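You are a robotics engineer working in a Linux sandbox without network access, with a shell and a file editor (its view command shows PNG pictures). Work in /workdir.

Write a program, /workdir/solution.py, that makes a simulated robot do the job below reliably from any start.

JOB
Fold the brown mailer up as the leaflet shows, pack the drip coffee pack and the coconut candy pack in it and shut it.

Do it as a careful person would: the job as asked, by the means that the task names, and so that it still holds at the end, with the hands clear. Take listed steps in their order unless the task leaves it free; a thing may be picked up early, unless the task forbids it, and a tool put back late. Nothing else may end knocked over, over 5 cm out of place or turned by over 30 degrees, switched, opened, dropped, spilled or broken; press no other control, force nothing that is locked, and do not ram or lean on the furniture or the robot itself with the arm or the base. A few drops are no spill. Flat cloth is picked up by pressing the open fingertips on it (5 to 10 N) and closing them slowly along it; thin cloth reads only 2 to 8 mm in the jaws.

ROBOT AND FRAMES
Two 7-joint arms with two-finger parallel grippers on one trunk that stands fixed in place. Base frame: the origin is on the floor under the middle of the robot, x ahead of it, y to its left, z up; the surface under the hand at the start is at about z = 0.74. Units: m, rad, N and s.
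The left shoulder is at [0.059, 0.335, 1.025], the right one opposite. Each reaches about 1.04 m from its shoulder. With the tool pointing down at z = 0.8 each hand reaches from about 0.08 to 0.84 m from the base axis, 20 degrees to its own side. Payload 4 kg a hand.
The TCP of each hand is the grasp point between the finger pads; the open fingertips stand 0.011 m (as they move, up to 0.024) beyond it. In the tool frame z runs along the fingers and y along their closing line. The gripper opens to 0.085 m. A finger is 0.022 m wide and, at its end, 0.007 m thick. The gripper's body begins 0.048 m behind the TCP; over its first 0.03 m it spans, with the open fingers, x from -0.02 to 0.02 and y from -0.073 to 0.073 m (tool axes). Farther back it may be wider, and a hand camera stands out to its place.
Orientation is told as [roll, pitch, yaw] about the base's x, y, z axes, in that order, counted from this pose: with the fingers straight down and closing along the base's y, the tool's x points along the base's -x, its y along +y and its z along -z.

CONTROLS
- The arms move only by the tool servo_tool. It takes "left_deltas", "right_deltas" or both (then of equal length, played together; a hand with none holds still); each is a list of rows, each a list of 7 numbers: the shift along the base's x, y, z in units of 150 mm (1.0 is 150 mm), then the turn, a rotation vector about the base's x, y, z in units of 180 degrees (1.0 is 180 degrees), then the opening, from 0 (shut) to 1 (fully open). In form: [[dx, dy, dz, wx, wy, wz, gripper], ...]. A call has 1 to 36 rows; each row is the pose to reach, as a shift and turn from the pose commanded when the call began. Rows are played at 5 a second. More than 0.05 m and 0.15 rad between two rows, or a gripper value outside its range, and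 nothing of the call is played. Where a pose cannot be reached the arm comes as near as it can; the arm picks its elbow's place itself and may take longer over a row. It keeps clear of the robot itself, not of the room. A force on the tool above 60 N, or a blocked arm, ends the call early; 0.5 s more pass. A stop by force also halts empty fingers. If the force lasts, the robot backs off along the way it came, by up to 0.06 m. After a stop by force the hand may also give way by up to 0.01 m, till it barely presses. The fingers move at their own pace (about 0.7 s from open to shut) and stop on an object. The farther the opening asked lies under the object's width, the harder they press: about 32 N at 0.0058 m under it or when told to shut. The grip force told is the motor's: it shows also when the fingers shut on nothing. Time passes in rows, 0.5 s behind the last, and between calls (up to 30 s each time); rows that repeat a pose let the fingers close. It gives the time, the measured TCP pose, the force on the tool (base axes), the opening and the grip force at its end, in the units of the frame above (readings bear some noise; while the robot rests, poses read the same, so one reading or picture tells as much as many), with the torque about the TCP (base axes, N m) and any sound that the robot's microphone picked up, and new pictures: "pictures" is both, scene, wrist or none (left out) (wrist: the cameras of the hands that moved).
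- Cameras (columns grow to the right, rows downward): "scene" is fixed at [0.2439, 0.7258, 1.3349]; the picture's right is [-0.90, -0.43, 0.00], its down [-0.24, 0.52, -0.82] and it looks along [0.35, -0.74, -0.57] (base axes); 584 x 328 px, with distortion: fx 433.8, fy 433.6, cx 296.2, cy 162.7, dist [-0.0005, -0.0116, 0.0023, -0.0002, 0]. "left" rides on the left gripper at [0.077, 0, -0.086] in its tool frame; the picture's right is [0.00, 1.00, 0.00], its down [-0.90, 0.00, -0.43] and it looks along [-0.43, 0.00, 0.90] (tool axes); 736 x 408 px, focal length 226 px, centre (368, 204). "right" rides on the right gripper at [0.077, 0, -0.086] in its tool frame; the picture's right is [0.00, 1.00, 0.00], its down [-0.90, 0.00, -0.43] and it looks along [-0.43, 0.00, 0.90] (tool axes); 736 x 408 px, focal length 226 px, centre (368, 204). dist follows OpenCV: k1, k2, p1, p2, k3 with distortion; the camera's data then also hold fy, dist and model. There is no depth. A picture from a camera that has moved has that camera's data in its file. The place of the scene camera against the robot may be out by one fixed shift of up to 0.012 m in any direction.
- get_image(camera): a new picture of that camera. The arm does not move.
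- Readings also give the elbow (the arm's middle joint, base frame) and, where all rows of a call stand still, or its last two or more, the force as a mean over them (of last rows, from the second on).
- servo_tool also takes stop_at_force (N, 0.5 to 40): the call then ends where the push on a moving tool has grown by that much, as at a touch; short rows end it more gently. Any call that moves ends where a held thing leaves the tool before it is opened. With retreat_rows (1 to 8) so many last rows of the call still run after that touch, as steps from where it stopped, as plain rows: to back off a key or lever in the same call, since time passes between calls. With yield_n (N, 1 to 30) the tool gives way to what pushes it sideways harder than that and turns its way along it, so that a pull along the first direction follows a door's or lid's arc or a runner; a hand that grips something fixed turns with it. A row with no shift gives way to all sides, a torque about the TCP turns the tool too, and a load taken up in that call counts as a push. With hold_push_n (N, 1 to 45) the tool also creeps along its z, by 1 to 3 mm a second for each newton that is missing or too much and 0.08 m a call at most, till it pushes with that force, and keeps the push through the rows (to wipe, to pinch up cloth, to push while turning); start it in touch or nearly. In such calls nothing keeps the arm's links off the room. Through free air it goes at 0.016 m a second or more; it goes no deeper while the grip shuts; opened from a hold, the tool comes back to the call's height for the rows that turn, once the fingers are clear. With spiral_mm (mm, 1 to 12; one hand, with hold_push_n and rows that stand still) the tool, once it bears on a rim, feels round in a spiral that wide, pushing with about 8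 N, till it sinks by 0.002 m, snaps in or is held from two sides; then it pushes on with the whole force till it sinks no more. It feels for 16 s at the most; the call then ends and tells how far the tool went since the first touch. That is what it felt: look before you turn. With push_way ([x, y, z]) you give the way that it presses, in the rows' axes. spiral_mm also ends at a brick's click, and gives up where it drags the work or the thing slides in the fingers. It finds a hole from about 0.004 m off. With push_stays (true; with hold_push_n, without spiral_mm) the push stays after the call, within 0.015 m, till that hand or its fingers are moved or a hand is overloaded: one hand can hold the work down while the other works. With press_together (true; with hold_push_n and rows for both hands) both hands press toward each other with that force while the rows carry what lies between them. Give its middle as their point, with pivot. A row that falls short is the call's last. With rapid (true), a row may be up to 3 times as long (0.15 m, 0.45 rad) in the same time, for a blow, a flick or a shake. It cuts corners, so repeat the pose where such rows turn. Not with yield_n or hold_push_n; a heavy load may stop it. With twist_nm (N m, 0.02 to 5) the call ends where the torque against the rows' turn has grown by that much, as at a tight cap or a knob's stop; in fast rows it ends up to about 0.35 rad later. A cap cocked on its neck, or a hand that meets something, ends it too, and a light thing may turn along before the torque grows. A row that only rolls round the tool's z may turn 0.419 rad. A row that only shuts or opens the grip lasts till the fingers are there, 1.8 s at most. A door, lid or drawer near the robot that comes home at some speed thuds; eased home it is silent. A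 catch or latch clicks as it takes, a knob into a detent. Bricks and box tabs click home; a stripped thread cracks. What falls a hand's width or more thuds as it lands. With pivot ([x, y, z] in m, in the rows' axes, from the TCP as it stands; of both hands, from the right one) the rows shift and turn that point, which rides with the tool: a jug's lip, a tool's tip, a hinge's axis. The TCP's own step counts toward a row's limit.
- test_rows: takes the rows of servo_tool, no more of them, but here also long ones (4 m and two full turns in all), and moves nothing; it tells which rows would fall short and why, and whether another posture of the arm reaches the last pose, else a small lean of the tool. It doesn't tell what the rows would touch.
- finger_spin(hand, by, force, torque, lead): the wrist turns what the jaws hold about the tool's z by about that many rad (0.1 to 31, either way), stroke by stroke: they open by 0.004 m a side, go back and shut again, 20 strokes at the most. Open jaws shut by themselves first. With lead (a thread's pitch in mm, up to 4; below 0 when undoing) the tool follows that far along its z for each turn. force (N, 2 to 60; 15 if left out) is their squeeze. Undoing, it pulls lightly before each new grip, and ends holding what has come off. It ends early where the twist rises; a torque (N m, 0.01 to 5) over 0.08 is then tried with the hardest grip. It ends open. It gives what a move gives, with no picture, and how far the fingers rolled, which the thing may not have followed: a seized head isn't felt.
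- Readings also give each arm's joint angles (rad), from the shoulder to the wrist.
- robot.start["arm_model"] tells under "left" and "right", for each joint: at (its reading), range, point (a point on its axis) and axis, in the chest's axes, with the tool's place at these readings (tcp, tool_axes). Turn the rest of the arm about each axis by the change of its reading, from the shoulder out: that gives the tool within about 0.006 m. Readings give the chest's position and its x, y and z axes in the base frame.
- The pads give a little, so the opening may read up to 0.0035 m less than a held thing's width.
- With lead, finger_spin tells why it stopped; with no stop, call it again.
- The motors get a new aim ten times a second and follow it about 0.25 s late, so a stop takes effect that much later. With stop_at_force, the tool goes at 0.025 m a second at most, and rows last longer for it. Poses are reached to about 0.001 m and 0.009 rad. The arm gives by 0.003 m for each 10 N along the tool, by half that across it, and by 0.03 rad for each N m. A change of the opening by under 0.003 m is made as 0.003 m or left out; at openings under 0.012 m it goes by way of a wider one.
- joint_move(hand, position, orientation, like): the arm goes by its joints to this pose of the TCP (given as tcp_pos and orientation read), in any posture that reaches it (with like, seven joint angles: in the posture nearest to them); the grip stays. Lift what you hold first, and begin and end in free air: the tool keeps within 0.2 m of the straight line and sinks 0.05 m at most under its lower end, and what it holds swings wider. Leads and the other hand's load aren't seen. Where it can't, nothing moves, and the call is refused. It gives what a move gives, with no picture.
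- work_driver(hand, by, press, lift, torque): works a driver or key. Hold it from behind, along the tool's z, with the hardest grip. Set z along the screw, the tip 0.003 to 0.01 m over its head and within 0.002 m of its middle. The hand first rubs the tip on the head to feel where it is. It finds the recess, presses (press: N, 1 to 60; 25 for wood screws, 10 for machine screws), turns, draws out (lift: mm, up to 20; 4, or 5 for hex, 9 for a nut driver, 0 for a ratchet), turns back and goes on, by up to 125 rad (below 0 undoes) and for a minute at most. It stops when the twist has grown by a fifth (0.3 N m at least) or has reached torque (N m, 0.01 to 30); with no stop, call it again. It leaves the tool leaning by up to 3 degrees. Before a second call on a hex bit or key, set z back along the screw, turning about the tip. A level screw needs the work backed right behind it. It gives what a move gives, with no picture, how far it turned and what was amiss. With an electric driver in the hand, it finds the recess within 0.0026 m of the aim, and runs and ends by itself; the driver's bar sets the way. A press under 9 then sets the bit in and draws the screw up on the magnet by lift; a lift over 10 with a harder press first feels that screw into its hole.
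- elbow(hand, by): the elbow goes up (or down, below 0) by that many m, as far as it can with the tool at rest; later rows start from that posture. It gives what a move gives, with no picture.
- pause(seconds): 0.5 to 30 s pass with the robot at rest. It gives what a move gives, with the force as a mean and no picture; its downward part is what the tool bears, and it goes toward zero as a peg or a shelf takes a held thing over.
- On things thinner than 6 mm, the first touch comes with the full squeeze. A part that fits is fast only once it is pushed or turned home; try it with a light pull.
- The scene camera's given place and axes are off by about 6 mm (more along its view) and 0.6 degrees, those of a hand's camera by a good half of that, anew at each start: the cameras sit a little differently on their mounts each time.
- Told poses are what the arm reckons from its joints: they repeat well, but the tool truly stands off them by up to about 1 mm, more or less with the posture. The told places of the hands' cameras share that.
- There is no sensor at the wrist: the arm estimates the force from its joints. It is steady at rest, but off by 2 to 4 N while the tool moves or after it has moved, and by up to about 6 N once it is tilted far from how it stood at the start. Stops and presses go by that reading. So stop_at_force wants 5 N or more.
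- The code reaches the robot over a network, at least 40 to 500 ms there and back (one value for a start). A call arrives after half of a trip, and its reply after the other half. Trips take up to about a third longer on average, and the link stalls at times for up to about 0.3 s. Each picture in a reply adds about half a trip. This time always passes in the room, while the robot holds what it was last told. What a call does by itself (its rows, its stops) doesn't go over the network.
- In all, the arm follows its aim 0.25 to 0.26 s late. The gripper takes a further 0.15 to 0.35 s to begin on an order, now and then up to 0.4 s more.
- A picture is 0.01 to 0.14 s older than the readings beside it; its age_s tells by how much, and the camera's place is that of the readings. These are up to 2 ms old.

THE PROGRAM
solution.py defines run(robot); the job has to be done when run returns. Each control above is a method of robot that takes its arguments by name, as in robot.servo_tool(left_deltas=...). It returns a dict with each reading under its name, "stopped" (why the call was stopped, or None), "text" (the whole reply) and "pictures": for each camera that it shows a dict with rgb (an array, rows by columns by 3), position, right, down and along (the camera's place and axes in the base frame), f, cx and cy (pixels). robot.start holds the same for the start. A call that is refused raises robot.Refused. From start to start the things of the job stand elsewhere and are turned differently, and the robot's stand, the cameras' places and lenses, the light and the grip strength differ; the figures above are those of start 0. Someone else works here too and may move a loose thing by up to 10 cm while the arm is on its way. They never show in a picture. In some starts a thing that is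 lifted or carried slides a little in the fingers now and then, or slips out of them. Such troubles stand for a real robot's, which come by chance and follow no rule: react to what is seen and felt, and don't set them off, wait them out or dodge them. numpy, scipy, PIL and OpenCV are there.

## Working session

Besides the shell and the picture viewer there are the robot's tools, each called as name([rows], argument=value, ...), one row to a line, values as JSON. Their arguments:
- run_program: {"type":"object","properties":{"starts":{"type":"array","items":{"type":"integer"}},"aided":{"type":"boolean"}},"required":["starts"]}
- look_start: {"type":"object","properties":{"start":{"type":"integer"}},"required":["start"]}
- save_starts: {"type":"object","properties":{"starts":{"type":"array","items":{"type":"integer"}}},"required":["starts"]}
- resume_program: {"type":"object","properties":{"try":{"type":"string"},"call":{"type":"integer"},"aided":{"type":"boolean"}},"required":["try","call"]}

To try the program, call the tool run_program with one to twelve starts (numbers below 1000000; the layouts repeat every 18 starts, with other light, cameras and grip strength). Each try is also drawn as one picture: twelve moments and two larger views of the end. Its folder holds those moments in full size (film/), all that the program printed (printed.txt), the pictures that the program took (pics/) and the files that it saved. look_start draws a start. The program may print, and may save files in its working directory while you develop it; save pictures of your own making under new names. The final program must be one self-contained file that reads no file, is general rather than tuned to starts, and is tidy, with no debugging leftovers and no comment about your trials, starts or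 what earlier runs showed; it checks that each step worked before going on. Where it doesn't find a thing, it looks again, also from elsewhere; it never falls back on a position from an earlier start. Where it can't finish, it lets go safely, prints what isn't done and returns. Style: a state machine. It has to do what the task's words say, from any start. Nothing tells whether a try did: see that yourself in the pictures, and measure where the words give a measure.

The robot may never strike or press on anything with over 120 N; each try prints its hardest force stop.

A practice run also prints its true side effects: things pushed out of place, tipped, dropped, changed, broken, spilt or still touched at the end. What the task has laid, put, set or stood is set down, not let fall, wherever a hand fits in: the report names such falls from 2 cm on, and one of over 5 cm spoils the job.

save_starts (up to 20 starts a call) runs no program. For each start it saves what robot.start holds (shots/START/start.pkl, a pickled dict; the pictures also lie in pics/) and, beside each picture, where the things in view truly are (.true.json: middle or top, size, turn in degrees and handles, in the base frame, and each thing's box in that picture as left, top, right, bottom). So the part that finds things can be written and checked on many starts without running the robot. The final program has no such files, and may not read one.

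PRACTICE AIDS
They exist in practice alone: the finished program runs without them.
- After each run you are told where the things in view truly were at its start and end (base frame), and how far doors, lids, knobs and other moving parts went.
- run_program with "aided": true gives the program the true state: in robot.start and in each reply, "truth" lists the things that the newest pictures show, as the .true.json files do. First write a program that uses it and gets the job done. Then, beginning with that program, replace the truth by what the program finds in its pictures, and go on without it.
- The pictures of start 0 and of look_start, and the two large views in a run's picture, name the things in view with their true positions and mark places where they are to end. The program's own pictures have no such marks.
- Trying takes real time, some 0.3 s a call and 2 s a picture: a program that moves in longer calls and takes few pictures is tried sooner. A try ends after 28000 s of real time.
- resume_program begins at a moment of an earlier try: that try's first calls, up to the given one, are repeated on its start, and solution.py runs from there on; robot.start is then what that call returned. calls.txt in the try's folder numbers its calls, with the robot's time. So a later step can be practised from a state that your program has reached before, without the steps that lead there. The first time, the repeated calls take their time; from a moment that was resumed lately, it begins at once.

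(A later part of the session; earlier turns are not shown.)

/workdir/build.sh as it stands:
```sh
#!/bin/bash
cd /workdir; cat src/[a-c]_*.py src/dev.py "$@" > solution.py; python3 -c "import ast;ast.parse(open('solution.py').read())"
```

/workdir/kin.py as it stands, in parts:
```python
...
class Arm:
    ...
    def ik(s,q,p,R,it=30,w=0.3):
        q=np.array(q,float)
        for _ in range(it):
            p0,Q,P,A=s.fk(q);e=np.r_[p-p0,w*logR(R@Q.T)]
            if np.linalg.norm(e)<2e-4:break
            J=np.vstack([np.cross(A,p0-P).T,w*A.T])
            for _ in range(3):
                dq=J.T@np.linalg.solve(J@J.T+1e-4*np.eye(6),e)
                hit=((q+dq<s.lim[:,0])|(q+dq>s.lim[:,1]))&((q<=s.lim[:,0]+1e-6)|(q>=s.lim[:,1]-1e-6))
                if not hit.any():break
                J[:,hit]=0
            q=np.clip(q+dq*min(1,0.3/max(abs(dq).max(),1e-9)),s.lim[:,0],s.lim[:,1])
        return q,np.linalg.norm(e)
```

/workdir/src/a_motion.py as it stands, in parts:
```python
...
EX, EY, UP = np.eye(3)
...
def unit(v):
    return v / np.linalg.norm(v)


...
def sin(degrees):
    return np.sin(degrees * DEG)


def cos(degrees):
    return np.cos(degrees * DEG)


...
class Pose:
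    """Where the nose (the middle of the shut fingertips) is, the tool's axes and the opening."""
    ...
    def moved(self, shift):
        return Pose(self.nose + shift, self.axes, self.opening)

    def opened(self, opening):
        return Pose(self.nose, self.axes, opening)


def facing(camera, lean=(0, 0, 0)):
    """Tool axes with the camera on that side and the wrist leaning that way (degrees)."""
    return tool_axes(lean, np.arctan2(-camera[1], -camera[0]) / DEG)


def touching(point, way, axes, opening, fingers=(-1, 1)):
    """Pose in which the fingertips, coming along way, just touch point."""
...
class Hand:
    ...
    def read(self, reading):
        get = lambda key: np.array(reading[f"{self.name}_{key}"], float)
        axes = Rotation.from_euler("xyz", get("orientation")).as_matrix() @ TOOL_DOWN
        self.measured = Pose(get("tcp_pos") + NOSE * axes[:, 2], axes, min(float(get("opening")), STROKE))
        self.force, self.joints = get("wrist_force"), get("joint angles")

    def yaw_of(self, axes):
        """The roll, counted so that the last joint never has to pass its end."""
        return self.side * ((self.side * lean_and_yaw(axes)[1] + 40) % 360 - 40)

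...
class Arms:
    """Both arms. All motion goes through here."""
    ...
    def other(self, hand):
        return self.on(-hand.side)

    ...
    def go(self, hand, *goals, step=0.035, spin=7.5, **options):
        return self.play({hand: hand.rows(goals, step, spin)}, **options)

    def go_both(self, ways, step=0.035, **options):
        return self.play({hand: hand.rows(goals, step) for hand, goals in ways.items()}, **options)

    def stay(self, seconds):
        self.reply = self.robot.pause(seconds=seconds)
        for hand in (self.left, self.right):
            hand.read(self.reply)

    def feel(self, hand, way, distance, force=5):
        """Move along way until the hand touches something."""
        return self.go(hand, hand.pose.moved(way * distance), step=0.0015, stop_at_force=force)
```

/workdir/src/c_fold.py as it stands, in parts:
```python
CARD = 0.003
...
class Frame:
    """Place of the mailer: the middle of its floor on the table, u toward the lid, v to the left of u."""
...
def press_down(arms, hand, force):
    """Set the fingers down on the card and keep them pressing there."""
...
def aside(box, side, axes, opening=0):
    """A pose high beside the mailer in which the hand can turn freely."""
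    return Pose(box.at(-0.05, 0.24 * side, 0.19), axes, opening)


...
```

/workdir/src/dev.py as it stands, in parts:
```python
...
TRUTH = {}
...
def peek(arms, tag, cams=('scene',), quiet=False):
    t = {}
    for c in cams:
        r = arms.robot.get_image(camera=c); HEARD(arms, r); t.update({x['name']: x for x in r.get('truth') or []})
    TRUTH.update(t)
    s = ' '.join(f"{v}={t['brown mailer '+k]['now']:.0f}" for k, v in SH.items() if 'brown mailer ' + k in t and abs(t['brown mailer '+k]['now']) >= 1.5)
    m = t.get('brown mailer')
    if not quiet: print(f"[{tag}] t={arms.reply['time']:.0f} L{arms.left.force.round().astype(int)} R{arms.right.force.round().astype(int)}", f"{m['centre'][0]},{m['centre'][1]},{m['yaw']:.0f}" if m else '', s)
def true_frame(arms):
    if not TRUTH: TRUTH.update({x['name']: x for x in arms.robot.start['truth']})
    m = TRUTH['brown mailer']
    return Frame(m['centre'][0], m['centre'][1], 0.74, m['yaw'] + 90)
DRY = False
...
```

```bash
cd /workdir; cat > src/c_shut.py <<'E'


class Lid:
    """The lid, raised by angle from lying open: 90 is upright and 180 is shut."""

    def __init__(self, box, angle):
        self.box, self.angle = box, angle
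        self.hinge = box.at(0.062, 0, 0.0645)
        self.along = box.u * cos(angle) + UP * sin(angle)
        self.inward = -box.u * sin(angle) + UP * cos(angle)

    def at(self, along, v, inward=0.0):
        return self.hinge + along * self.along + v * self.box.v + inward * self.inward


def axes_from(camera, fingers):
    """Tool axes with the fingers pointing one way and the camera standing out another."""
    x = unit(camera - fingers * (camera @ fingers))
    return np.column_stack([x, np.cross(fingers, x), fingers])


def side_of(hand, box):
    """The side of the mailer that lies toward this hand."""
    return 1 if box.v[1] * hand.side > 0 else -1


def hold_front(arms, hand, box, v):
    """Pin the mailer down by the top of its front wall."""
    side = side_of(hand, box)
    axes = facing(-box.u, 20 * side * box.v - 12 * box.u)
    hold = touching(box.at(-0.071, v, 0.074), -UP, axes, 0)
    arms.go(hand, Pose(box.at(-0.1, 0.2 * side, 0.17), axes, 0), hold.moved(0.04 * UP), hold)
    press_down(arms, hand, 20)


def leave_front(arms, hand, box):
    pose = hand.pose
    arms.go(hand, pose.moved(0.04 * UP), Pose(box.at(-0.1, 0.24 * side_of(hand, box), 0.19), pose.axes, 0))


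def pack_in(arms, hand, pack, size, box, base):
    def nearest(way):
        return min((facing(way), facing(-way)), key=lambda axes: abs(hand.yaw_of(axes) - 180 * hand.side))
    wide = size[1] + 0.026
    grip = Pose(pack.at(0, 0, 0.005), nearest(pack.u), wide)
    arms.go(hand, grip.moved(0.13 * UP), grip.moved(0.04 * UP), grip, step=0.03); peek(arms, 'at pack')
    grip = grip.opened(size[1] - 0.003)
    arms.go(hand, *[grip] * 6, loaded=True); print(hand.measured.opening, arms.reply[hand.name + '_grasp_force'])
    hand.carries = True
    side = side_of(hand, box)
    axes = facing(side * box.v)
    arms.go(hand, grip.moved(0.12 * UP), Pose(box.at(-0.08, 0.15 * side, 0.125), axes, grip.opening), step=0.03)
    put = Pose(box.at(0, 0, base + 0.005), axes, grip.opening)
    arms.go(hand, Pose(box.at(-0.02, 0, 0.11), axes, grip.opening), put.moved(UP * (0.08 - base)), put.moved(0.012 * UP), step=0.015); peek(arms, 'over')
    print(arms.feel(hand, -UP, 0.016), hand.measured.nose - put.nose); peek(arms, 'put')
    hand.carries = False
    free = hand.pose.opened(size[1] + 0.006)
    arms.go(hand, *[free] * 4, free.moved(0.06 * UP), step=0.012)
    arms.go(hand, Pose(box.at(-0.03, 0, 0.14), axes, free.opening), aside(box, side, axes, free.opening)); peek(arms, 'packed', ('scene', hand.name))


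def fold_tuck(arms, hand, lid):
    box = lid.box
    side = side_of(hand, box)
    out = side * box.v

    def grip(angle, opening):
        radial = lid.along * cos(angle) + lid.inward * sin(angle)
        return Pose(lid.at(0.1195, 0.066 * side) + 0.038 * radial, axes_from(radial, -out * cos(15) - radial * sin(15)), opening)

    hold_front(arms, arms.other(hand), box, -0.035 * side)
    arms.go(hand, grip(0, 0.04).moved(0.14 * out + 0.03 * UP), grip(0, 0.04).moved(0.04 * out), grip(0, 0.04)); peek(arms, 'at tuck')
    arms.go(hand, *[grip(0, 0)] * 4, *[grip(a, 0) for a in range(10, 61, 10)], loaded=True); peek(arms, '60')
    arms.go(hand, *[grip(a, 0) for a in range(70, 121, 10)], loaded=True); peek(arms, '120')
    arms.stay(3)
    arms.go(hand, *[grip(a, 0) for a in range(110, 69, -10)], *[grip(70, 0.025)] * 4, grip(70, 0.025).moved(0.05 * out), grip(70, 0.025).moved(0.12 * out + 0.06 * UP)); peek(arms, 'stage 1')
    axes = axes_from(out, -lid.along)
    pinch = lambda along, opening: Pose(lid.at(0.1195 + along, 0.02 * side, max(opening / 2 - 0.005, 0.0015)), axes, opening)
    arms.go(hand, pinch(0.09, 0.04).moved(0.12 * out), pinch(0.07, 0.04), pinch(0.045, 0.04))
    arms.go(hand, pinch(0, 0.04), step=0.006, loaded=True); peek(arms, 'push')
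    arms.go(hand, pinch(-0.045, 0.04), step=0.006, loaded=True); peek(arms, 'down')
    arms.go(hand, *[pinch(-0.045, o) for o in (0.03, 0.03, 0.02, 0.02, 0.012, 0.012, 0, 0, 0, 0)], loaded=True); peek(arms, 'pinched')
    arms.stay(10)
    arms.go(hand, *[pinch(-0.045, o) for o in (0.012, 0.02, 0.03, 0.04, 0.05, 0.06, 0.07, 0.07)], pinch(0.04, 0.07), step=0.012)
    arms.go(hand, pinch(0.06, 0.07).moved(0.2 * out)); peek(arms, 'stage 2')


def fold_wing(arms, hand, lid):
    box = lid.box
    side = side_of(hand, box)
    out = side * box.v
    axes = axes_from(lid.along, -out * cos(12) - lid.along * sin(12))
    front = 1 if axes[:, 1] @ lid.inward > 0 else -1

    def sweep(angle):
        normal = lid.inward * cos(angle) - out * sin(angle)
        point = lid.at(0.05, 0.087 * side) + 0.04 * (out * cos(angle) + lid.inward * sin(angle)) - normal * CARD / 2
        return touching(point, normal, axes, np.interp(angle, (100, 150), (0.055, 0.035)), (front,))

    first = sweep(0).moved(-0.015 * lid.inward)
    arms.go(hand, first.moved(0.12 * out + 0.1 * UP), first.moved(0.06 * out), first); peek(arms, 'at wing')
    arms.go(hand, *map(sweep, range(0, 51, 10)), step=0.008, loaded=True); peek(arms, '50')
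    arms.go(hand, *map(sweep, range(60, 101, 10)), step=0.008, loaded=True); peek(arms, '100')
    arms.go(hand, *map(sweep, range(110, 151, 10)), step=0.008, loaded=True); peek(arms, '150')
    pinch = lambda opening: Pose(lid.at(0.05, 0.047 * side, max(opening / 2 - 0.005, 0.0015)), axes, opening)
    arms.go(hand, *[pinch(o) for o in (0.02, 0.02, 0.012, 0.012, 0, 0, 0, 0)], loaded=True); peek(arms, 'pinched')
    arms.go(hand, *[pinch(o) for o in (0.012, 0.02, 0.03, 0.04, 0.05, 0.06, 0.07, 0.07)], pinch(0.07).moved(0.08 * out), step=0.012)
    arms.go(hand, pinch(0.07).moved(0.18 * out + 0.1 * UP)); peek(arms, 'wing')


def shut_lid(arms, hand, lid):
    box = lid.box
    side = side_of(hand, box)
    axes = facing(-box.u, 30 * box.u + 15 * side * box.v)

    def push(angle):
        now = Lid(box, angle)
        return touching(now.at(np.interp(angle, (90, 170), (0.1, 0.09)), 0, -CARD / 2), now.inward, axes, 0)

    first = push(lid.angle - 10)
    arms.go(hand, first.moved(0.2 * side * box.v + 0.04 * box.u + 0.05 * UP), first.moved(0.02 * box.u), first); peek(arms, 'at lid')
    for angles in ((80, 90, 100, 110), (120, 130, 140), (145, 150, 155), (160, 165, 170), (174, 178)):
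        arms.go(hand, *map(push, angles), step=0.005, loaded=True); peek(arms, str(angles[-1]))
    arms.feel(hand, -UP, 0.012, force=15); peek(arms, 'pressed'); print(hand.measured.nose[2] - .74)
    arms.go(hand, hand.pose.moved(0.05 * UP), step=0.005)
    arms.go(hand, aside(box, side, axes)); peek(arms, 'shut')
E
cat >> src/dev.py <<'E'
def true_pack(name):
    m = TRUTH[name]
    return Frame(m['centre'][0], m['centre'][1], 0.74, m['yaw']), m['size']
def true_lid(box):
    return Lid(box, 77 if DRY else TRUTH['brown mailer back wall']['now'] + TRUTH['brown mailer lid']['now'])
E
cat > t1.py <<'E'
def run(robot):
    arms = Arms(robot); peek(arms, 'start', ('scene', 'left', 'right')); box = true_frame(arms)
    if DRY:
        TRUTH['drip coffee pack'] = dict(centre=[.733, .417], yaw=97, size=[.115, .052, .019]); TRUTH['coconut candy pack'] = dict(centre=[.597, -.249], yaw=-33, size=[.1, .05, .018])
        arms.go_both({h: [aside(box, side_of(h, box), facing(-box.u))] for h in (arms.left, arms.right)}); peek(arms, 'aside')
    pack_in(arms, arms.left, *true_pack('drip coffee pack'), box, 0.003); box = true_frame(arms)
    pack_in(arms, arms.right, *true_pack('coconut candy pack'), box, 0.022); box = true_frame(arms)
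    fold_tuck(arms, arms.left, true_lid(box)); box = true_frame(arms)
    fold_wing(arms, arms.left, true_lid(box)); box = true_frame(arms)
    leave_front(arms, arms.right, box)
    hold_front(arms, arms.left, box, 0.035)
    fold_wing(arms, arms.right, true_lid(box)); box = true_frame(arms)
    shut_lid(arms, arms.right, true_lid(box))
    leave_front(arms, arms.left, box); peek(arms, 'end', ('scene', 'left', 'right'))
E
./build.sh t1.py; python3 dry.py 14 .503 .04 179 | cut -c1-110
```

```text
start          t=    0 err=0 margin=9.00 j6=9.00 gap=9000 low=9000 stand=9000
aside          t=    6 err=0 margin=0.60(l6) j6=1.17 gap=291 low=294 stand=356
at pack        t=   10 err=0 margin=0.50(l6) j6=1.17 gap=359 low=109 stand=276
0.049 0
over           t=   23 err=0 margin=0.53(l6) j6=0.79 gap=126 low=109 stand=276
True [0.     0.     0.0033]
put            t=   25 err=0 margin=0.87(r6) j6=0.77 gap=136 low=115 stand=306
packed         t=   30 err=0 margin=0.87(r6) j6=0.77 gap=125 low=115 stand=306
at pack        t=   33 err=0 margin=0.88(l6) j6=0.79 gap=362 low=109 stand=344
0.047 0
over           t=   43 err=0 margin=0.88(r6) j6=0.79 gap=135 low=109 stand=312
True [0.     0.     0.0033]
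put            t=   45 err=0 margin=0.88(l6) j6=0.95 gap=138 low=134 stand=309
packed         t=   50 err=0 margin=0.79(r6) j6=0.95 gap=130 low=134 stand=309
at tuck        t=   66 err=0 margin=0.36(l4) j6=0.49 gap=155 low=137 stand=198
60             t=   70 err=0 margin=0.36(l4) j6=0.49 gap=132 low=137 stand=203
120            t=   74 err=0 margin=0.69(l6) j6=1.09 gap=122 low=89 stand=229
stage 1        t=   81 err=0 margin=0.58(l6) j6=1.11 gap=121 low=102 stand=232
push           t=   90 err=0 margin=0.39(l7) j6=0.89 gap=92 low=137 stand=284
down           t=   92 err=0 margin=0.32(l7) j6=0.78 gap=78 low=137 stand=273
pinched        t=   95 err=0 margin=0.29(l7) j6=0.76 gap=84 low=137 stand=262
stage 2        t=  111 err=0 margin=0.29(l7) j6=0.76 gap=63 low=137 stand=262
at wing        t=  119 err=0 margin=0.34(l7) j6=0.64 gap=204 low=62 stand=113
50             t=  121 err=0 margin=0.35(l7) j6=0.65 gap=165 low=63 stand=124
100            t=  123 err=0 margin=0.41(l7) j6=0.63 gap=131 low=66 stand=155
150            t=  124 err=0 margin=0.40(l7) j6=0.53 gap=121 low=69 stand=154
pinched        t=  127 err=0 margin=0.39(l7) j6=0.50 gap=124 low=77 stand=155
wing           t=  132 err=0 margin=0.39(l7) j6=0.50 gap=91 low=77 stand=155
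at wing        t=  150 err=0 margin=0.23(r7) j6=0.26 gap=148 low=62 stand=103
50             t=  152 err=0 margin=0.24(r7) j6=0.27 gap=116 low=63 stand=109
100            t=  154 err=0 margin=0.30(r7) j6=0.31 gap=86 low=66 stand=137
150            t=  156 err=0 margin=0.29(r7) j6=0.20 gap=82 low=69 stand=138
pinched        t=  158 err=0 margin=0.29(r7) j6=0.16 gap=95 low=77 stand=138
wing           t=  164 err=0 margin=0.29(r7) j6=0.16 gap=51 low=77 stand=138
at lid         t=  170 err=0 margin=0.03(r4) j6=0.58 gap=131 low=137 stand=177
110            t=  174 err=0 margin=0.42(r4) j6=0.83 gap=61 low=137 stand=186
140            t=  177 err=0 margin=0.55(r4) j6=0.87 gap=33 low=137 stand=221
155            t=  179 err=0 margin=0.61(r4) j6=0.87 gap=13 low=137 stand=225
170            t=  181 err=0 margin=0.65(r4) j6=0.87 gap=3 low=137 stand=214
178            t=  183 err=0 margin=0.65(r4) j6=0.86 gap=3 low=132 stand=205
pressed        t=  184 err=0 margin=0.65(r4) j6=0.86 gap=5 low=126 stand=200
0.07050485440589893
shut           t=  190 err=0 margin=0.45(r4) j6=0.86 gap=1 low=130 stand=204
end            t=  193 err=0 margin=0.45(r4) j6=1.10 gap=163 low=157 stand=304
```

```bash
cd /workdir; python3 - <<'E'
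s=open('src/c_shut.py').read()
s=s.replace("axes = facing(-box.u, 30 * box.u + 15 * side * box.v)","axes = facing(-box.u + side * box.v, 28 * box.u + 22 * side * box.v)")
s=s.replace("first.moved(0.2 * side * box.v + 0.04 * box.u + 0.05 * UP), first.moved(0.02 * box.u), first","first.moved(0.16 * side * box.v + 0.1 * UP), first.moved(0.09 * UP + 0.02 * box.u), first")
open('src/c_shut.py','w').write(s)
E
./build.sh t1.py; python3 dry.py 14 .503 .04 179 | cut -c1-110 | tail -10
```

```text
at lid         t=  171 err=0 margin=0.19(r4) j6=0.50 gap=132 low=137 stand=176
110            t=  175 err=0 margin=0.33(r4) j6=0.51 gap=58 low=137 stand=179
140            t=  178 err=0 margin=0.48(r4) j6=0.62 gap=19 low=137 stand=222
155            t=  180 err=0 margin=0.56(r4) j6=0.68 gap=7 low=137 stand=230
170            t=  182 err=0 margin=0.57(r4) j6=0.70 gap=3 low=137 stand=227
178            t=  184 err=0 margin=0.58(r4) j6=0.73 gap=4 low=137 stand=227
pressed        t=  185 err=0 margin=0.58(r4) j6=0.74 gap=6 low=136 stand=223
0.06798662511203002
shut           t=  191 err=0 margin=0.45(r4) j6=0.72 gap=2 low=137 stand=226
end            t=  194 err=0 margin=0.45(l6) j6=1.03 gap=163 low=157 stand=307
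```

resume_program(try="027_start14", call=203, aided=true)

```text
start 14: the program crashed; ended at 551 s after 19 calls; force stops 0; side effects: none; picture: runs/028_start14/film.png
truly, at the start (base frame, m): brown mailer middle [0.57, 0.0, 0.741], turned -5.0 degrees; drip coffee pack middle [0.733, 0.417, 0.749], turned 97.0 degrees; brown mailer inside top [0.571, 0.004, 0.743], turned -5.0 degrees; coconut candy pack middle [0.597, -0.249, 0.749], turned -33.0 degrees; brown mailer tuck flap middle [0.595, 0.271, 0.741], turned to -0.0 degrees (shut 90.0, open 0.0); brown mailer left lid wing middle [0.477, 0.195, 0.741], turned to 0.0 degrees (shut 90.0, open 0.0); brown mailer lid middle [0.587, 0.183, 0.741], turned to -0.0 degrees (shut 90.0, open 0.0); brown mailer right lid wing middle [0.697, 0.174, 0.741], turned to 0.0 degrees (shut 90.0, open 0.0); brown mailer back wall middle [0.579, 0.093, 0.741], turned to -0.0 degrees (shut 90.0, open 0.0); brown mailer left back ear middle [0.457, 0.102, 0.741], turned to 0.0 degrees (shut 90.0, open 0.0); brown mailer left front ear middle [0.44, -0.08, 0.741], turned to -0.0 degrees (shut 90.0, open 0.0); brown mailer front wall middle [0.562, -0.093, 0.741], turned to 0.0 degrees (shut 90.0, open 0.0); brown mailer right back ear middle [0.701, 0.08, 0.741], turned to 0.0 degrees (shut 90.0, open 0.0); brown mailer left outer wall middle [0.441, 0.012, 0.741], turned to -0.0 degrees (shut 90.0, open 0.0); brown mailer left wall top middle [0.406, 0.015, 0.741], turned to 0.0 degrees (shut 90.0, open 0.0); brown mailer left inner wall middle [0.372, 0.018, 0.741], turned to 0.0 degrees (shut 90.0, open 0.0)
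truly, at the end (base frame, m): brown mailer middle [0.502, 0.04, 0.741], turned 89.0 degrees; drip coffee pack middle [0.503, 0.039, 0.752], turned -91.0 degrees; brown mailer inside top [0.498, 0.04, 0.743], turned 89.0 degrees; coconut candy pack middle [0.597, -0.249, 0.749], turned -33.0 degrees; brown mailer right lid wing middle [0.428, 0.151, 0.864], turned to -0.0 degrees (shut 90.0, open 0.0); brown mailer left wall top middle [0.501, -0.056, 0.805], turned to 80.8 degrees (shut 90.0, open 0.0); brown mailer left front ear middle [0.535, -0.056, 0.772], turned to 89.5 degrees (shut 90.0, open 0.0); brown mailer right wall top middle [0.504, 0.135, 0.805], turned to 81.2 degrees (shut 90.0, open 0.0); brown mailer left outer wall middle [0.501, -0.059, 0.773], turned to 89.6 degrees (shut 90.0, open 0.0); brown mailer left inner wall middle [0.501, -0.052, 0.775], turned to 98.5 degrees (shut 90.0, open 0.0); brown mailer left lid wing middle [0.425, -0.07, 0.864], turned to -0.0 degrees (shut 90.0, open 0.0); brown mailer right outer wall middle [0.504, 0.138, 0.773], turned to 89.6 degrees (shut 90.0, open 0.0); brown mailer right inner wall middle [0.504, 0.131, 0.775], turned to 98.0 degrees (shut 90.0, open 0.0); brown mailer tuck flap middle [0.406, 0.041, 0.948], turned to -0.8 degrees (shut 90.0, open 0.0); brown mailer lid middle [0.426, 0.041, 0.863], turned to -12.3 degrees (shut 90.0, open 0.0); brown mailer front wall middle [0.564, 0.039, 0.773], turned to 89.2 degrees (shut 90.0, open 0.0)
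truly, parts that move: brown mailer tuck flap turns from 90 (shut) to 0 (open) degrees: -0 at the start, -0.9 to -0 on the way, -0.8 at the end; brown mailer left lid wing turns from 90 (shut) to 0 (open) degrees: 0 at the start, 0 to 0 on the way, -0 at the end; brown mailer lid turns from 90 (shut) to 0 (open) degrees: -0 at the start, -12.5 to -0 on the way, -12.3 at the end; brown mailer right lid wing turns from 90 (shut) to 0 (open) degrees: 0 at the start, 0 to 0 on the way, -0 at the end; brown mailer back wall turns from 90 (shut) to 0 (open) degrees: -0 at the start, -0 to 89.2 on the way, 89.2 at the end; brown mailer left back ear turns from 90 (shut) to 0 (open) degrees: 0 at the start, 0 to 90 on the way, 89.5 at the end; brown mailer left front ear turns from 90 (shut) to 0 (open) degrees: -0 at the start, -0 to 90 on the way, 89.5 at the end; brown mailer front wall turns from 90 (shut) to 0 (open) degrees: 0 at the start, 0 to 89.3 on the way, 89.2 at the end
[start] t=507 L[ 1 -3  0] R[-1  0  1] 0.503,0.04,89 Li=98 Lt=81 Lo=90 Ri=98 Rt=81 Ro=90 Lfe=90 Lbe=90 Rbe=90 F=89 lid=-12
  NEW [("left joints allow a turn about the tool's z of", '[1.745, -4.887]')]
[at pack] t=516 L[-1 -1 -1] R[-2  1  1] 0.503,0.04,89 Li=98 Lt=81 Lo=90 Ri=98 Rt=81 Ro=90 F=89 B=89 lid=-12
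  NEW [('left_mean force', '[-0.47, -0.46, -0.58]'), ('right_mean force', '[-2.35, 0.84, 1.26]')]
0.0515 4.9
[over] t=530 L[ 0 -1 -1] R[-2  0  2] 0.503,0.04,89 Li=98 Lt=81 Lo=90 Ri=98 Rt=81 Ro=90 Rbe=90 F=89 B=89 lid=-12
  NEW [('stopped in row 10 (left hand)', 'the force on the tool changed by as much as was asked; the commanded pose now li')]
True [-0.     -0.0004 -0.0001]
[put] t=533 L[ 1 -1  1] R[-2  0  2] 0.503,0.04,89 Li=98 Lt=81 Lo=90 Ri=98 Rt=81 Ro=90 Rbe=90 F=89 B=89 lid=-12
[packed] t=541 L[-1 -1 -1] R[-2  0  1] 0.502,0.04,89 Li=98 Lt=81 Lo=90 Ri=98 Rt=81 Ro=90 Lfe=90 Rbe=90 F=89 lid=-12
  NEW [("right joints allow a turn about the tool's z of", '[3.142, -4.538]')]
[at pack] t=546 L[-1 -1 -1] R[-1  1  0] 0.502,0.04,89 Li=98 Lt=81 Lo=90 Ri=98 Rt=81 Ro=90 Lfe=90 Rbe=90 lid=-12
0.0496 7.6
  NEW [('heard', 'thud'), ('stopped in row 6 (right hand)', 'the held thing left the tool; the commanded pose is now the measured one')]
  SOUND heard thud
  TEXT heard: thud
Traceback (most recent call last):
  File "solution.py", line 636, in run
    pack_in(arms, arms.right, *true_pack('coconut candy pack'), box, 0.022); box = true_frame(arms)
    ~~~~~~~^^^^^^^^^^^^^^^^^^^^^^^^^^^^^^^^^^^^^^^^^^^^^^^^^^^^^^^^^^^^^^^^
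  File "solution.py", line 519, in pack_in
    arms.go(hand, grip.moved(0.12 * UP), Pose(box.at(-0.08, 0.15 * side, 0.125), axes, grip.opening), step=0.03)
    ~~~~~~~^^^^^^^^^^^^^^^^^^^^^^^^^^^^^^^^^^^^^^^^^^^^^^^^^^^^^^^^^^^^^^^^^^^^^^^^^^^^^^^^^^^^^^^^^^^^^^^^^^^^^
  File "solution.py", line 208, in go
    return self.play({hand: hand.rows(goals, step, spin)}, **options)
           ~~~~~~~~~^^^^^^^^^^^^^^^^^^^^^^^^^^^^^^^^^^^^^^^^^^^^^^^^^
  File "solution.py", line 204, in play
    raise Trouble(stopped or short[0])
<run_path>.Trouble: stopped in row 6 (right hand): the held thing left the tool; the commanded pose is now the measured one
```

View /workdir/runs/028_start14/film.png

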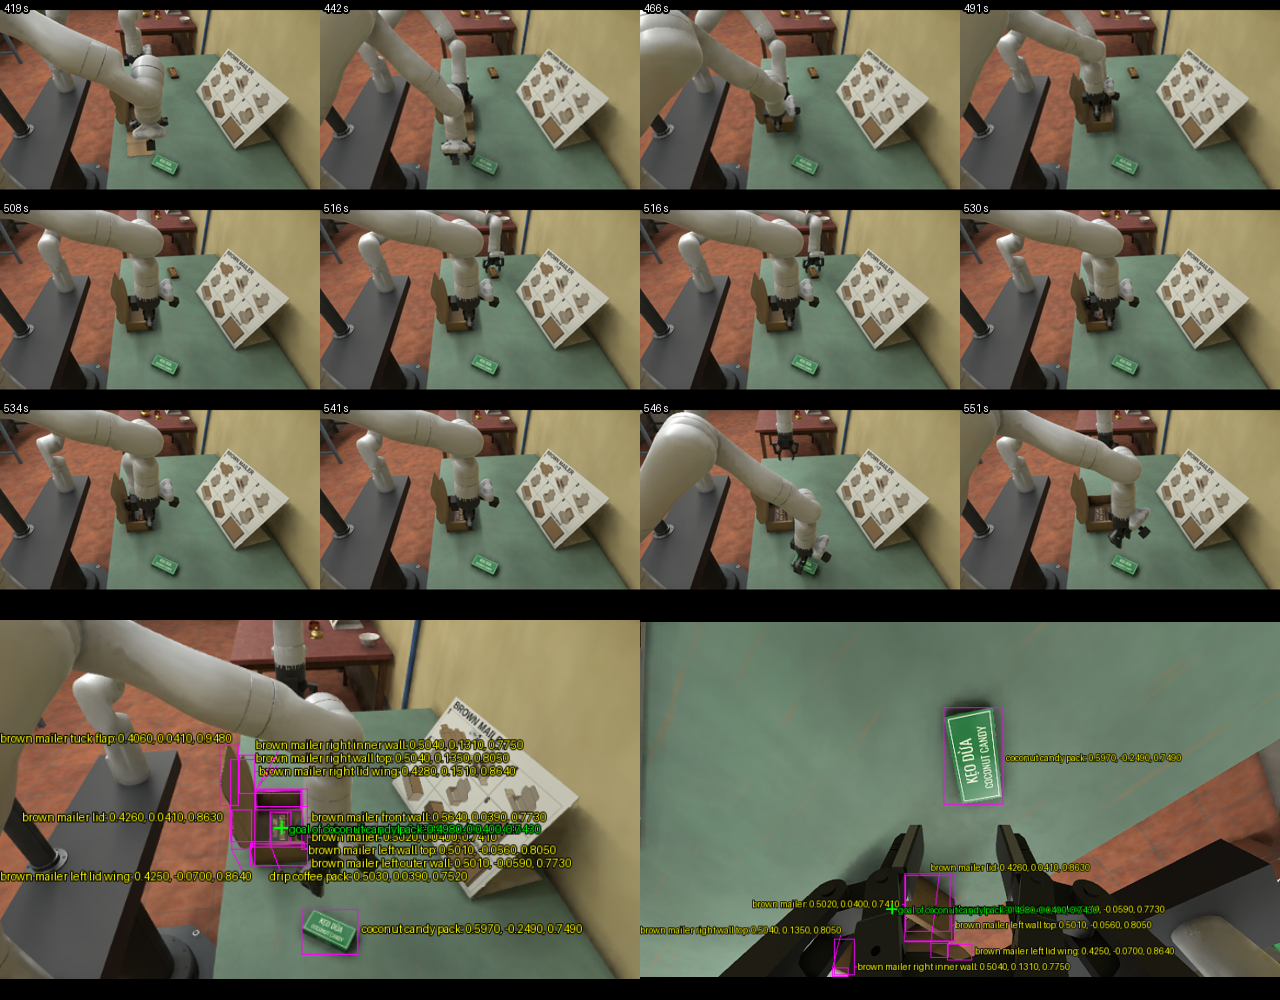

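```bash
cd /workdir; tail -21 runs/028_start14/calls.txt | tr '\n' ';'; ls runs/028_start14 runs/028_start14/film
```

```text
202 506.6 s get_image;203 507.2 s get_image;204 507.8 s get_image;205 508.4 s get_image;206 508.9 s get_image;207 516.0 s servo_tool;208 516.4 s get_image;209 518.7 s servo_tool;210 525.0 s servo_tool;211 529.8 s servo_tool;212 530.1 s get_image;213 533.2 s servo_tool;214 533.7 s get_image;215 537.1 s servo_tool;216 541.0 s servo_tool;217 541.4 s get_image;218 542.0 s get_image;219 545.9 s servo_tool;220 546.3 s get_image;221 548.5 s servo_tool;222 550.5 s servo_tool;runs/028_start14:
calls.txt
film
film.png
pics
printed.txt
solution.py

runs/028_start14/film:
00_419s.png
01_442s.png
02_466s.png
03_491s.png
04_508s.png
05_516s.png
06_516s.png
07_530s.png
08_534s.png
09_541s.png
10_546s.png
11_551s.png
```

```bash
cd /workdir; python3 - <<'E'
s=open('src/c_shut.py').read()
s=s.replace("grip.opened(size[1] - 0.003)","grip.opened(size[1] - 0.005)")
open('src/c_shut.py','w').write(s)
s=open('t1.py').read()
s=s.replace("""    pack_in(arms, arms.left, *true_pack('drip coffee pack'), box, 0.003); box = true_frame(arms)
    pack_in(arms, arms.right, *true_pack('coconut candy pack'), box, 0.022); box = true_frame(arms)
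""","""    for _ in range(3):
        try:
            pack_in(arms, arms.right, *true_pack('coconut candy pack'), box, 0.022); box = true_frame(arms); break
        except Trouble as t:
            print(t); arms.right.carries = False; peek(arms, 'lost', ('scene', 'right'))
""")
s=s.replace("""    shut_lid(arms, arms.right, true_lid(box))
    leave_front(arms, arms.left, box); peek""","""    peek""")
open('t1.py','w').write(s)
E
./build.sh t1.py
```

```text
(no output)
```

resume_program(try="028_start14", call=218, aided=true)

```text
start 14: the program ran to its end; ended at 710 s after 71 calls; force stops 0; side effects: gift box front is still touched; drip coffee pack was let fall 4 cm into its place; picture: runs/029_start14/film.png
truly, at the start (base frame, m): brown mailer middle [0.57, 0.0, 0.741], turned -5.0 degrees; drip coffee pack middle [0.733, 0.417, 0.749], turned 97.0 degrees; brown mailer inside top [0.571, 0.004, 0.743], turned -5.0 degrees; coconut candy pack middle [0.597, -0.249, 0.749], turned -33.0 degrees; brown mailer tuck flap middle [0.595, 0.271, 0.741], turned to -0.0 degrees (shut 90.0, open 0.0); brown mailer left lid wing middle [0.477, 0.195, 0.741], turned to 0.0 degrees (shut 90.0, open 0.0); brown mailer lid middle [0.587, 0.183, 0.741], turned to -0.0 degrees (shut 90.0, open 0.0); brown mailer right lid wing middle [0.697, 0.174, 0.741], turned to 0.0 degrees (shut 90.0, open 0.0); brown mailer back wall middle [0.579, 0.093, 0.741], turned to -0.0 degrees (shut 90.0, open 0.0); brown mailer left back ear middle [0.457, 0.102, 0.741], turned to 0.0 degrees (shut 90.0, open 0.0); brown mailer left front ear middle [0.44, -0.08, 0.741], turned to -0.0 degrees (shut 90.0, open 0.0); brown mailer front wall middle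 [0.562, -0.093, 0.741], turned to 0.0 degrees (shut 90.0, open 0.0); brown mailer right back ear middle [0.701, 0.08, 0.741], turned to 0.0 degrees (shut 90.0, open 0.0); brown mailer left outer wall middle [0.441, 0.012, 0.741], turned to -0.0 degrees (shut 90.0, open 0.0); brown mailer left wall top middle [0.406, 0.015, 0.741], turned to 0.0 degrees (shut 90.0, open 0.0); brown mailer left inner wall middle [0.372, 0.018, 0.741], turned to 0.0 degrees (shut 90.0, open 0.0)
truly, at the end (base frame, m): brown mailer middle [0.499, 0.038, 0.744], turned 90.0 degrees; drip coffee pack middle [0.731, 0.417, 0.749], turned 98.0 degrees; brown mailer inside top [0.495, 0.038, 0.746], turned 90.0 degrees; coconut candy pack middle [0.5, 0.04, 0.755], turned -90.0 degrees; brown mailer front wall middle [0.563, 0.038, 0.773], turned to 87.9 degrees (shut 90.0, open 0.0); brown mailer left wall top middle [0.502, -0.057, 0.808], turned to 80.8 degrees (shut 90.0, open 0.0); brown mailer left inner wall middle [0.5, -0.054, 0.777], turned to 98.4 degrees (shut 90.0, open 0.0); brown mailer left outer wall middle [0.5, -0.061, 0.776], turned to 89.6 degrees (shut 90.0, open 0.0); brown mailer left lid wing middle [0.449, -0.046, 0.874], turned to 97.9 degrees (shut 90.0, open 0.0); brown mailer right front ear middle [0.535, 0.133, 0.774], turned to 89.5 degrees (shut 90.0, open 0.0); brown mailer back wall middle [0.438, 0.038, 0.779], turned to 89.1 degrees (shut 90.0, open 0.0); brown mailer right wall top middle [0.502, 0.133, 0.808], turned to 81.2 degrees (shut 90.0, open 0.0); brown mailer right inner wall middle [0.5, 0.129, 0.777], turned to 98.1 degrees (shut 90.0, open 0.0); brown mailer lid middle [0.427, 0.038, 0.869], turned to -13.8 degrees (shut 90.0, open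 0.0); brown mailer right outer wall middle [0.5, 0.136, 0.776], turned to 89.6 degrees (shut 90.0, open 0.0); brown mailer tuck flap middle [0.442, 0.038, 0.926], turned to 104.2 degrees (shut 90.0, open 0.0)
truly, parts that move: brown mailer tuck flap turns from 90 (shut) to 0 (open) degrees: -0 at the start, -0.8 to 172 on the way, 104.2 at the end; brown mailer left lid wing turns from 90 (shut) to 0 (open) degrees: 0 at the start, 0 to 172 on the way, 97.9 at the end; brown mailer lid turns from 90 (shut) to 0 (open) degrees: -0 at the start, -15.7 to -0 on the way, -13.8 at the end; brown mailer right lid wing turns from 90 (shut) to 0 (open) degrees: 0 at the start, 0 to 172 on the way, 102.3 at the end; brown mailer back wall turns from 90 (shut) to 0 (open) degrees: -0 at the start, -0 to 91.2 on the way, 89.1 at the end; brown mailer left back ear turns from 90 (shut) to 0 (open) degrees: 0 at the start, 0 to 0 on the way, 0 at the end; brown mailer left front ear turns from 90 (shut) to 0 (open) degrees: -0 at the start, -0 to -0 on the way, -0 at the end; brown mailer front wall turns from 90 (shut) to 0 (open) degrees: 0 at the start, 0 to 90.9 on the way, 87.9 at the end
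1 Lo=90 Ri=98 Rt=81 Rfe=90 Rbe=90 F=88 B=89 lid=-10 T=56
[120] t=590 L[ 1  2 10] R[-4 -2 21] 0.503,0.04,89 Lt=81 Lo=90 Ri=98 Rt=81 Rfe=90 Rbe=90 F=88 B=89 lid=-10 T=118
[stage 1] t=599 L[0 0 0] R[-2  0 20] 0.503,0.04,89 Lt=81 Lo=90 Ri=98 Rt=81 Rfe=90 Rbe=90 F=88 B=90 lid=-12 T=68
[push] t=609 L[-1 -2  4] R[-2 -1 21] 0.503,0.04,89 Lt=81 Lo=90 Ri=98 Rt=81 Rfe=90 Rbe=90 F=88 B=90 lid=-10 T=85
[down] t=612 L[ 0 -1  4] R[-2 -1 21] 0.503,0.04,89 Lt=81 Lo=90 Ri=98 Rt=81 Rfe=90 Rbe=90 F=88 B=90 lid=-10 T=143
[pinched] t=616 L[ 2 -3  0] R[-2  0 21] 0.503,0.04,89 Lt=81 Lo=90 Ri=98 Rt=81 Rfe=90 Rbe=90 F=88 B=89 lid=-13 T=172
[stage 2] t=635 L[ 0 -1  0] R[ 0  0 19] 0.503,0.04,89 Lt=81 Lo=90 Ri=98 Rt=81 Rfe=90 Rbe=90 F=88 B=89 lid=-11 T=104
[at wing] t=644 L[-1  1  1] R[-2  0 21] 0.503,0.04,89 Lt=81 Lo=90 Ri=98 Rt=81 Rfe=90 Rbe=90 F=88 B=89 lid=-11 T=104
[50] t=647 L[-3  4  2] R[ 2  1 19] 0.503,0.04,89 Lt=81 Lo=90 Ri=98 Rt=81 Rfe=90 Rbe=90 F=90 B=91 lid=-6 Rw=26 T=104
[100] t=650 L[-1  6 -1] R[ 2  0 19] 0.502,0.039,90 Lt=81 Lo=90 Ri=98 Rt=81 Rfe=90 Rbe=90 F=90 B=91 lid=-8 Rw=94 T=104
[150] t=652 L[1 3 0] R[-3 -1 21] 0.5,0.038,91 Lt=81 Lo=90 Ri=98 Rt=81 Rfe=90 Rbe=90 F=88 B=90 lid=-14 Rw=144 T=104
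[pinched] t=661 L[-1  3  3] R[-4 -1 20] 0.5,0.038,91 Lt=81 Lo=90 Ri=98 Rt=81 Rfe=90 Rbe=90 F=88 B=89 lid=-14 Rw=172 T=104
[wing] t=668 L[0 0 0] R[-2 -2 20] 0.5,0.038,91 Lt=81 Lo=90 Ri=98 Rt=81 Rfe=90 Rbe=90 F=88 B=89 lid=-14 Rw=102 T=104
  NEW [('stopped in row 12 (left hand)', 'the force on the tool changed by as much as was asked; the commanded pose now li')]
  NEW [('left_still pressing with', '20')]
[at wing] t=688 L[-1  1 19] R[-3  3 -2] 0.5,0.037,91 Lt=81 Lo=90 Ri=98 Rt=81 Rfe=90 Rbe=90 F=89 B=89 lid=-14 Rw=102 T=104
[50] t=691 L[ 2  0 19] R[-5  1  2] 0.5,0.037,91 Lt=81 Lo=90 Ri=98 Rt=81 Rfe=90 Rbe=90 F=91 B=91 lid=-7 Lw=21 Rw=102 T=104
[100] t=694 L[ 2  1 19] R[-1 -2 -1] 0.499,0.038,90 Lt=81 Lo=90 Ri=98 Rt=81 Rfe=90 Rbe=90 F=91 B=91 lid=-10 Lw=93 Rw=102 T=104
[150] t=696 L[-1  2 21] R[-1  3  0] 0.499,0.038,90 Lt=81 Lo=90 Ri=98 Rt=81 Rfe=90 Rbe=90 F=88 B=90 lid=-15 Lw=149 Rw=102 T=104
[pinched] t=701 L[-2  2 21] R[0 3 0] 0.499,0.038,90 Lt=81 Lo=90 Ri=98 Rt=81 Rfe=90 Rbe=90 F=88 B=89 lid=-16 Lw=172 Rw=102 T=104
[wing] t=707 L[ 0  1 19] R[-2  4 -2] 0.499,0.038,90 Lt=81 Lo=90 Ri=98 Rt=81 Rfe=90 Rbe=90 F=88 B=89 lid=-14 Lw=98 Rw=102 T=104
[end] t=707 L[ 0  1 19] R[-2  4 -2] 0.499,0.038,90 Li=98 Lt=81 Lo=90 Ri=98 Rt=81 Ro=90 Rfe=90 Rbe=90 F=88 B=89 lid=-14 Lw=98 Rw=102 T=104
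```

```bash
cd /workdir; head -14 runs/029_start14/printed.txt | cut -c1-150; tail -1 runs/029_start14/calls.txt
cat > t1.py <<'E'
def run(robot):
    arms = Arms(robot); peek(arms, 'start', ('scene', 'left', 'right')); box = true_frame(arms)
    leave_front(arms, arms.left, box); peek(arms, 'left', ('scene', 'left', 'right')); box = true_frame(arms)
    side = -1; hand = arms.left
    axes = facing(-box.u, 35 * side * box.v)
    hold = touching(box.at(-0.02, 0.0955 * side, 0.074), -UP, axes, 0)
    arms.go(hand, Pose(box.at(-0.05, 0.2 * side, 0.15), axes, 0), hold.moved(0.03 * UP + 0.02 * side * box.v), hold)
    press_down(arms, hand, 20)
    shut_lid(arms, arms.right, true_lid(box))
    arms.go(hand, hand.pose.moved(0.03 * UP), aside(box, side, axes)); peek(arms, 'end', ('scene', 'left', 'right'))
E
./build.sh t1.py;  python3 dry.py 14 .503 .04 179 | cut -c1-110 | tail -10
```

```text
[start] t=537 L[ 0 -1  0] R[-3  1  1] 0.503,0.04,89 Li=98 Lt=81 Lo=90 Ri=98 Rt=81 Ro=90 F=89 B=89 lid=-12
  NEW [("right joints allow a turn about the tool's z of", '[3.142, -4.538]')]
[at pack] t=542 L[ 0 -1  0] R[-2  1  1] 0.503,0.04,89 Li=98 Lt=81 Lo=90 Ri=98 Rt=81 Ro=90 Rbe=90 F=89 B=89 lid=-12
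  NEW [('left_mean force', '[-0.14, -0.95, -0.27]'), ('right_mean force', '[-2.05, 2.63, 1.46]')]
0.0493 11.5
[over] t=554 L[ 0 -1  0] R[ 0  2 -1] 0.503,0.04,89 Li=98 Lt=81 Lo=90 Ri=98 Rt=81 Ro=90 Rbe=90 F=89 B=89 lid=-12
False [ 0.0003  0.0004 -0.0033]
[put] t=558 L[ 0 -1  0] R[-4  3  2] 0.503,0.04,89 Li=98 Lt=81 Lo=90 Ri=98 Rt=81 Ro=90 Rbe=90 F=89 B=89 lid=-12
[packed] t=565 L[ 0  0 -1] R[-2  1  1] 0.503,0.04,89 Li=98 Lt=81 Lo=90 Ri=98 Rt=81 Ro=90 Rfe=90 Rbe=90 F=89 B=89 lid=-12
  NEW [('stopped in row 12 (right hand)', 'the force on the tool changed by as much as was asked; the commanded pose now li')]
  NEW [('right_still pressing with', '20')]
  NEW [("left joints allow a turn about the tool's z of", '[2.443, -6.109]')]
[at tuck] t=580 L[-1  2  1] R[-1 -2 20] 0.503,0.04,89 Lt=81 Lo=90 Ri=98 Rt=81 Rfe=90 Rbe=90 F=89 B=89 lid=-12
[60] t=586 L[0 1 4] R[-3 -3 21] 0.503,0.04,89 Lt=81 Lo=90 Ri=98 Rt=81 Rfe=90 Rbe=90 F=88 B=89 lid=-10 T=56
289 709.5 s get_image
at lid         t=   22 err=0 margin=0.21(r4) j6=0.05 gap=137 low=139 stand=175
110            t=   27 err=0 margin=0.13(r3) j6=0.00 gap=85 low=139 stand=179
140            t=   30 err=0 margin=0.00(r3) j6=0.03 gap=70 low=139 stand=222
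155            t=   32 err=0 margin=0.00(r3) j6=0.03 gap=66 low=139 stand=230
170            t=   34 err=0 margin=0.20(r3) j6=0.15 gap=64 low=139 stand=227
178            t=   35 err=0 margin=0.31(r3) j6=0.25 gap=65 low=139 stand=227
pressed        t=   37 err=0 margin=0.35(r3) j6=0.29 gap=66 low=136 stand=224
0.06798662511203002
shut           t=   42 err=0 margin=0.12(r3) j6=0.13 gap=66 low=139 stand=227
end            t=   44 err=0 margin=0.23(r1) j6=0.58 gap=317 low=169 stand=307
```

resume_program(try="029_start14", call=289, aided=true)

```text
start 14: the program crashed; ended at 750 s after 23 calls; force stops 1, the hardest at 61 N; side effects: gift box lid is still touched; gift box right roll is still touched; gift box right dust is still touched; drip coffee pack was let fall 4 cm into its place; picture: runs/030_start14/film.png
truly, at the start (base frame, m): brown mailer middle [0.57, 0.0, 0.741], turned -5.0 degrees; drip coffee pack middle [0.733, 0.417, 0.749], turned 97.0 degrees; brown mailer inside top [0.571, 0.004, 0.743], turned -5.0 degrees; coconut candy pack middle [0.597, -0.249, 0.749], turned -33.0 degrees; brown mailer tuck flap middle [0.595, 0.271, 0.741], turned to -0.0 degrees (shut 90.0, open 0.0); brown mailer left lid wing middle [0.477, 0.195, 0.741], turned to 0.0 degrees (shut 90.0, open 0.0); brown mailer lid middle [0.587, 0.183, 0.741], turned to -0.0 degrees (shut 90.0, open 0.0); brown mailer right lid wing middle [0.697, 0.174, 0.741], turned to 0.0 degrees (shut 90.0, open 0.0); brown mailer back wall middle [0.579, 0.093, 0.741], turned to -0.0 degrees (shut 90.0, open 0.0); brown mailer left back ear middle [0.457, 0.102, 0.741], turned to 0.0 degrees (shut 90.0, open 0.0); brown mailer left front ear middle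 [0.44, -0.08, 0.741], turned to -0.0 degrees (shut 90.0, open 0.0); brown mailer front wall middle [0.562, -0.093, 0.741], turned to 0.0 degrees (shut 90.0, open 0.0); brown mailer right back ear middle [0.701, 0.08, 0.741], turned to 0.0 degrees (shut 90.0, open 0.0); brown mailer left outer wall middle [0.441, 0.012, 0.741], turned to -0.0 degrees (shut 90.0, open 0.0); brown mailer left wall top middle [0.406, 0.015, 0.741], turned to 0.0 degrees (shut 90.0, open 0.0); brown mailer left inner wall middle [0.372, 0.018, 0.741], turned to 0.0 degrees (shut 90.0, open 0.0)
truly, at the end (base frame, m): brown mailer middle [0.521, 0.036, 0.741], turned 101.0 degrees; drip coffee pack middle [0.731, 0.417, 0.749], turned 98.0 degrees; brown mailer inside top [0.517, 0.035, 0.743], turned 101.0 degrees; coconut candy pack middle [0.522, 0.038, 0.752], turned -79.0 degrees; brown mailer right lid wing middle [0.511, 0.115, 0.812], turned to 109.0 degrees (shut 90.0, open 0.0); brown mailer right wall top middle [0.504, 0.129, 0.805], turned to 86.9 degrees (shut 90.0, open 0.0); brown mailer lid middle [0.515, 0.035, 0.832], turned to 62.0 degrees (shut 90.0, open 0.0); brown mailer right outer wall middle [0.503, 0.133, 0.773], turned to 89.6 degrees (shut 90.0, open 0.0); brown mailer tuck flap middle [0.576, 0.046, 0.832], turned to 97.4 degrees (shut 90.0, open 0.0); brown mailer left lid wing middle [0.541, -0.046, 0.811], turned to 97.8 degrees (shut 90.0, open 0.0); brown mailer back wall middle [0.461, 0.025, 0.773], turned to 91.2 degrees (shut 90.0, open 0.0); brown mailer front wall middle [0.582, 0.047, 0.773], turned to 88.4 degrees (shut 90.0, open 0.0); brown mailer left wall top middle [0.539, -0.058, 0.805], turned to 80.9 degrees (shut 90.0, open 0.0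); brown mailer left inner wall middle [0.538, -0.054, 0.775], turned to 98.4 degrees (shut 90.0, open 0.0); brown mailer left outer wall middle [0.54, -0.061, 0.773], turned to 89.6 degrees (shut 90.0, open 0.0); mailer leaflet middle [0.972, 0.018, 0.873], turned -80.0 degrees
truly, parts that move: brown mailer tuck flap turns from 90 (shut) to 0 (open) degrees: -0 at the start, -0.8 to 172 on the way, 97.4 at the end; brown mailer left lid wing turns from 90 (shut) to 0 (open) degrees: 0 at the start, 0 to 172 on the way, 97.8 at the end; brown mailer lid turns from 90 (shut) to 0 (open) degrees: -0 at the start, -15.7 to 62.5 on the way, 62 at the end; brown mailer right lid wing turns from 90 (shut) to 0 (open) degrees: 0 at the start, 0 to 172 on the way, 109 at the end; brown mailer back wall turns from 90 (shut) to 0 (open) degrees: -0 at the start, -0 to 91.2 on the way, 91.2 at the end; brown mailer left back ear turns from 90 (shut) to 0 (open) degrees: 0 at the start, 0 to 0 on the way, 0 at the end; brown mailer left front ear turns from 90 (shut) to 0 (open) degrees: -0 at the start, -0 to -0 on the way, -0 at the end; brown mailer front wall turns from 90 (shut) to 0 (open) degrees: 0 at the start, 0 to 90.9 on the way, 88.4 at the end
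rce on the tool changed by as much as was asked; the commanded pose now li')]
  NEW [('left_mean force', '[-1.32, -2.95, 16.46]'), ('right_mean force', '[-2.62, 4.47, -1.09]')]
  NEW [("right joints allow a turn about the tool's z of", '[4.363, 0.0]')]
[at lid] t=731 L[-2 -3 21] R[-4  4  1] 0.498,0.039,90 Li=98 Lt=81 Lo=90 Ri=95 Rt=84 Ro=90 F=89 B=89 lid=-14 Lw=98 Rw=102 T=104
[110] t=736 L[-1 -3 20] R[-5  3  2] 0.499,0.039,90 Li=98 Lt=81 Lo=90 Ri=95 Rt=84 Ro=90 F=89 B=91 lid=16 Lw=98 Rw=102 T=104
[140] t=740 L[ 1 -2 18] R[-6  2  6] 0.505,0.039,93 Li=98 Lt=81 Lo=90 Ri=93 Rt=86 Ro=90 F=89 B=91 lid=44 Lw=98 Rw=104 T=104
[155] t=742 L[ 0 -2 21] R[-4  1  4] 0.505,0.039,93 Li=98 Lt=81 Lo=90 Ri=93 Rt=87 Ro=90 F=89 B=91 lid=60 Lw=98 Rw=107 T=104
[170] t=745 L[ 3 -3 19] R[-24  -2  38] 0.509,0.038,95 Li=98 Lt=81 Lo=90 Ri=93 Rt=87 Ro=90 F=84 B=91 lid=62 Lw=98 Rw=109 T=97
[178] t=748 L[ 8 -5 18] R[-27  -1  52] 0.518,0.036,100 Li=98 Lt=81 Lo=90 Ri=92 Rt=87 Ro=90 F=84 B=91 lid=62 Lw=98 Rw=109 T=97
  NEW [('stops so far', '1, the hardest at 61 N'), ('stopped in row 3 (right hand)', 'the force on the tool passed its limit at 61 N (the readings are from after the ')]
  STOP stopped in row 3 (right hand): the force on the tool passed its limit at 61 N (the reading
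Traceback (most recent call last):
  File "solution.py", line 638, in run
    shut_lid(arms, arms.right, true_lid(box))
    ~~~~~~~~^^^^^^^^^^^^^^^^^^^^^^^^^^^^^^^^^
  File "solution.py", line 591, in shut_lid
    arms.feel(hand, -UP, 0.012, force=15); peek(arms, 'pressed'); print(hand.measured.nose[2] - .74)
    ~~~~~~~~~^^^^^^^^^^^^^^^^^^^^^^^^^^^^
  File "solution.py", line 220, in feel
    return self.go(hand, hand.pose.moved(way * distance), step=0.0015, stop_at_force=force)
           ~~~~~~~^^^^^^^^^^^^^^^^^^^^^^^^^^^^^^^^^^^^^^^^^^^^^^^^^^^^^^^^^^^^^^^^^^^^^^^^^
  File "solution.py", line 208, in go
    return self.play({hand: hand.rows(goals, step, spin)}, **options)
           ~~~~~~~~~^^^^^^^^^^^^^^^^^^^^^^^^^^^^^^^^^^^^^^^^^^^^^^^^^
  File "solution.py", line 204, in play
    raise Trouble(stopped or short[0])
<run_path>.Trouble: stopped in row 3 (right hand): the force on the tool passed its limit at 61 N (the readings are from after the stop); the commanded pose is now the measured one
```

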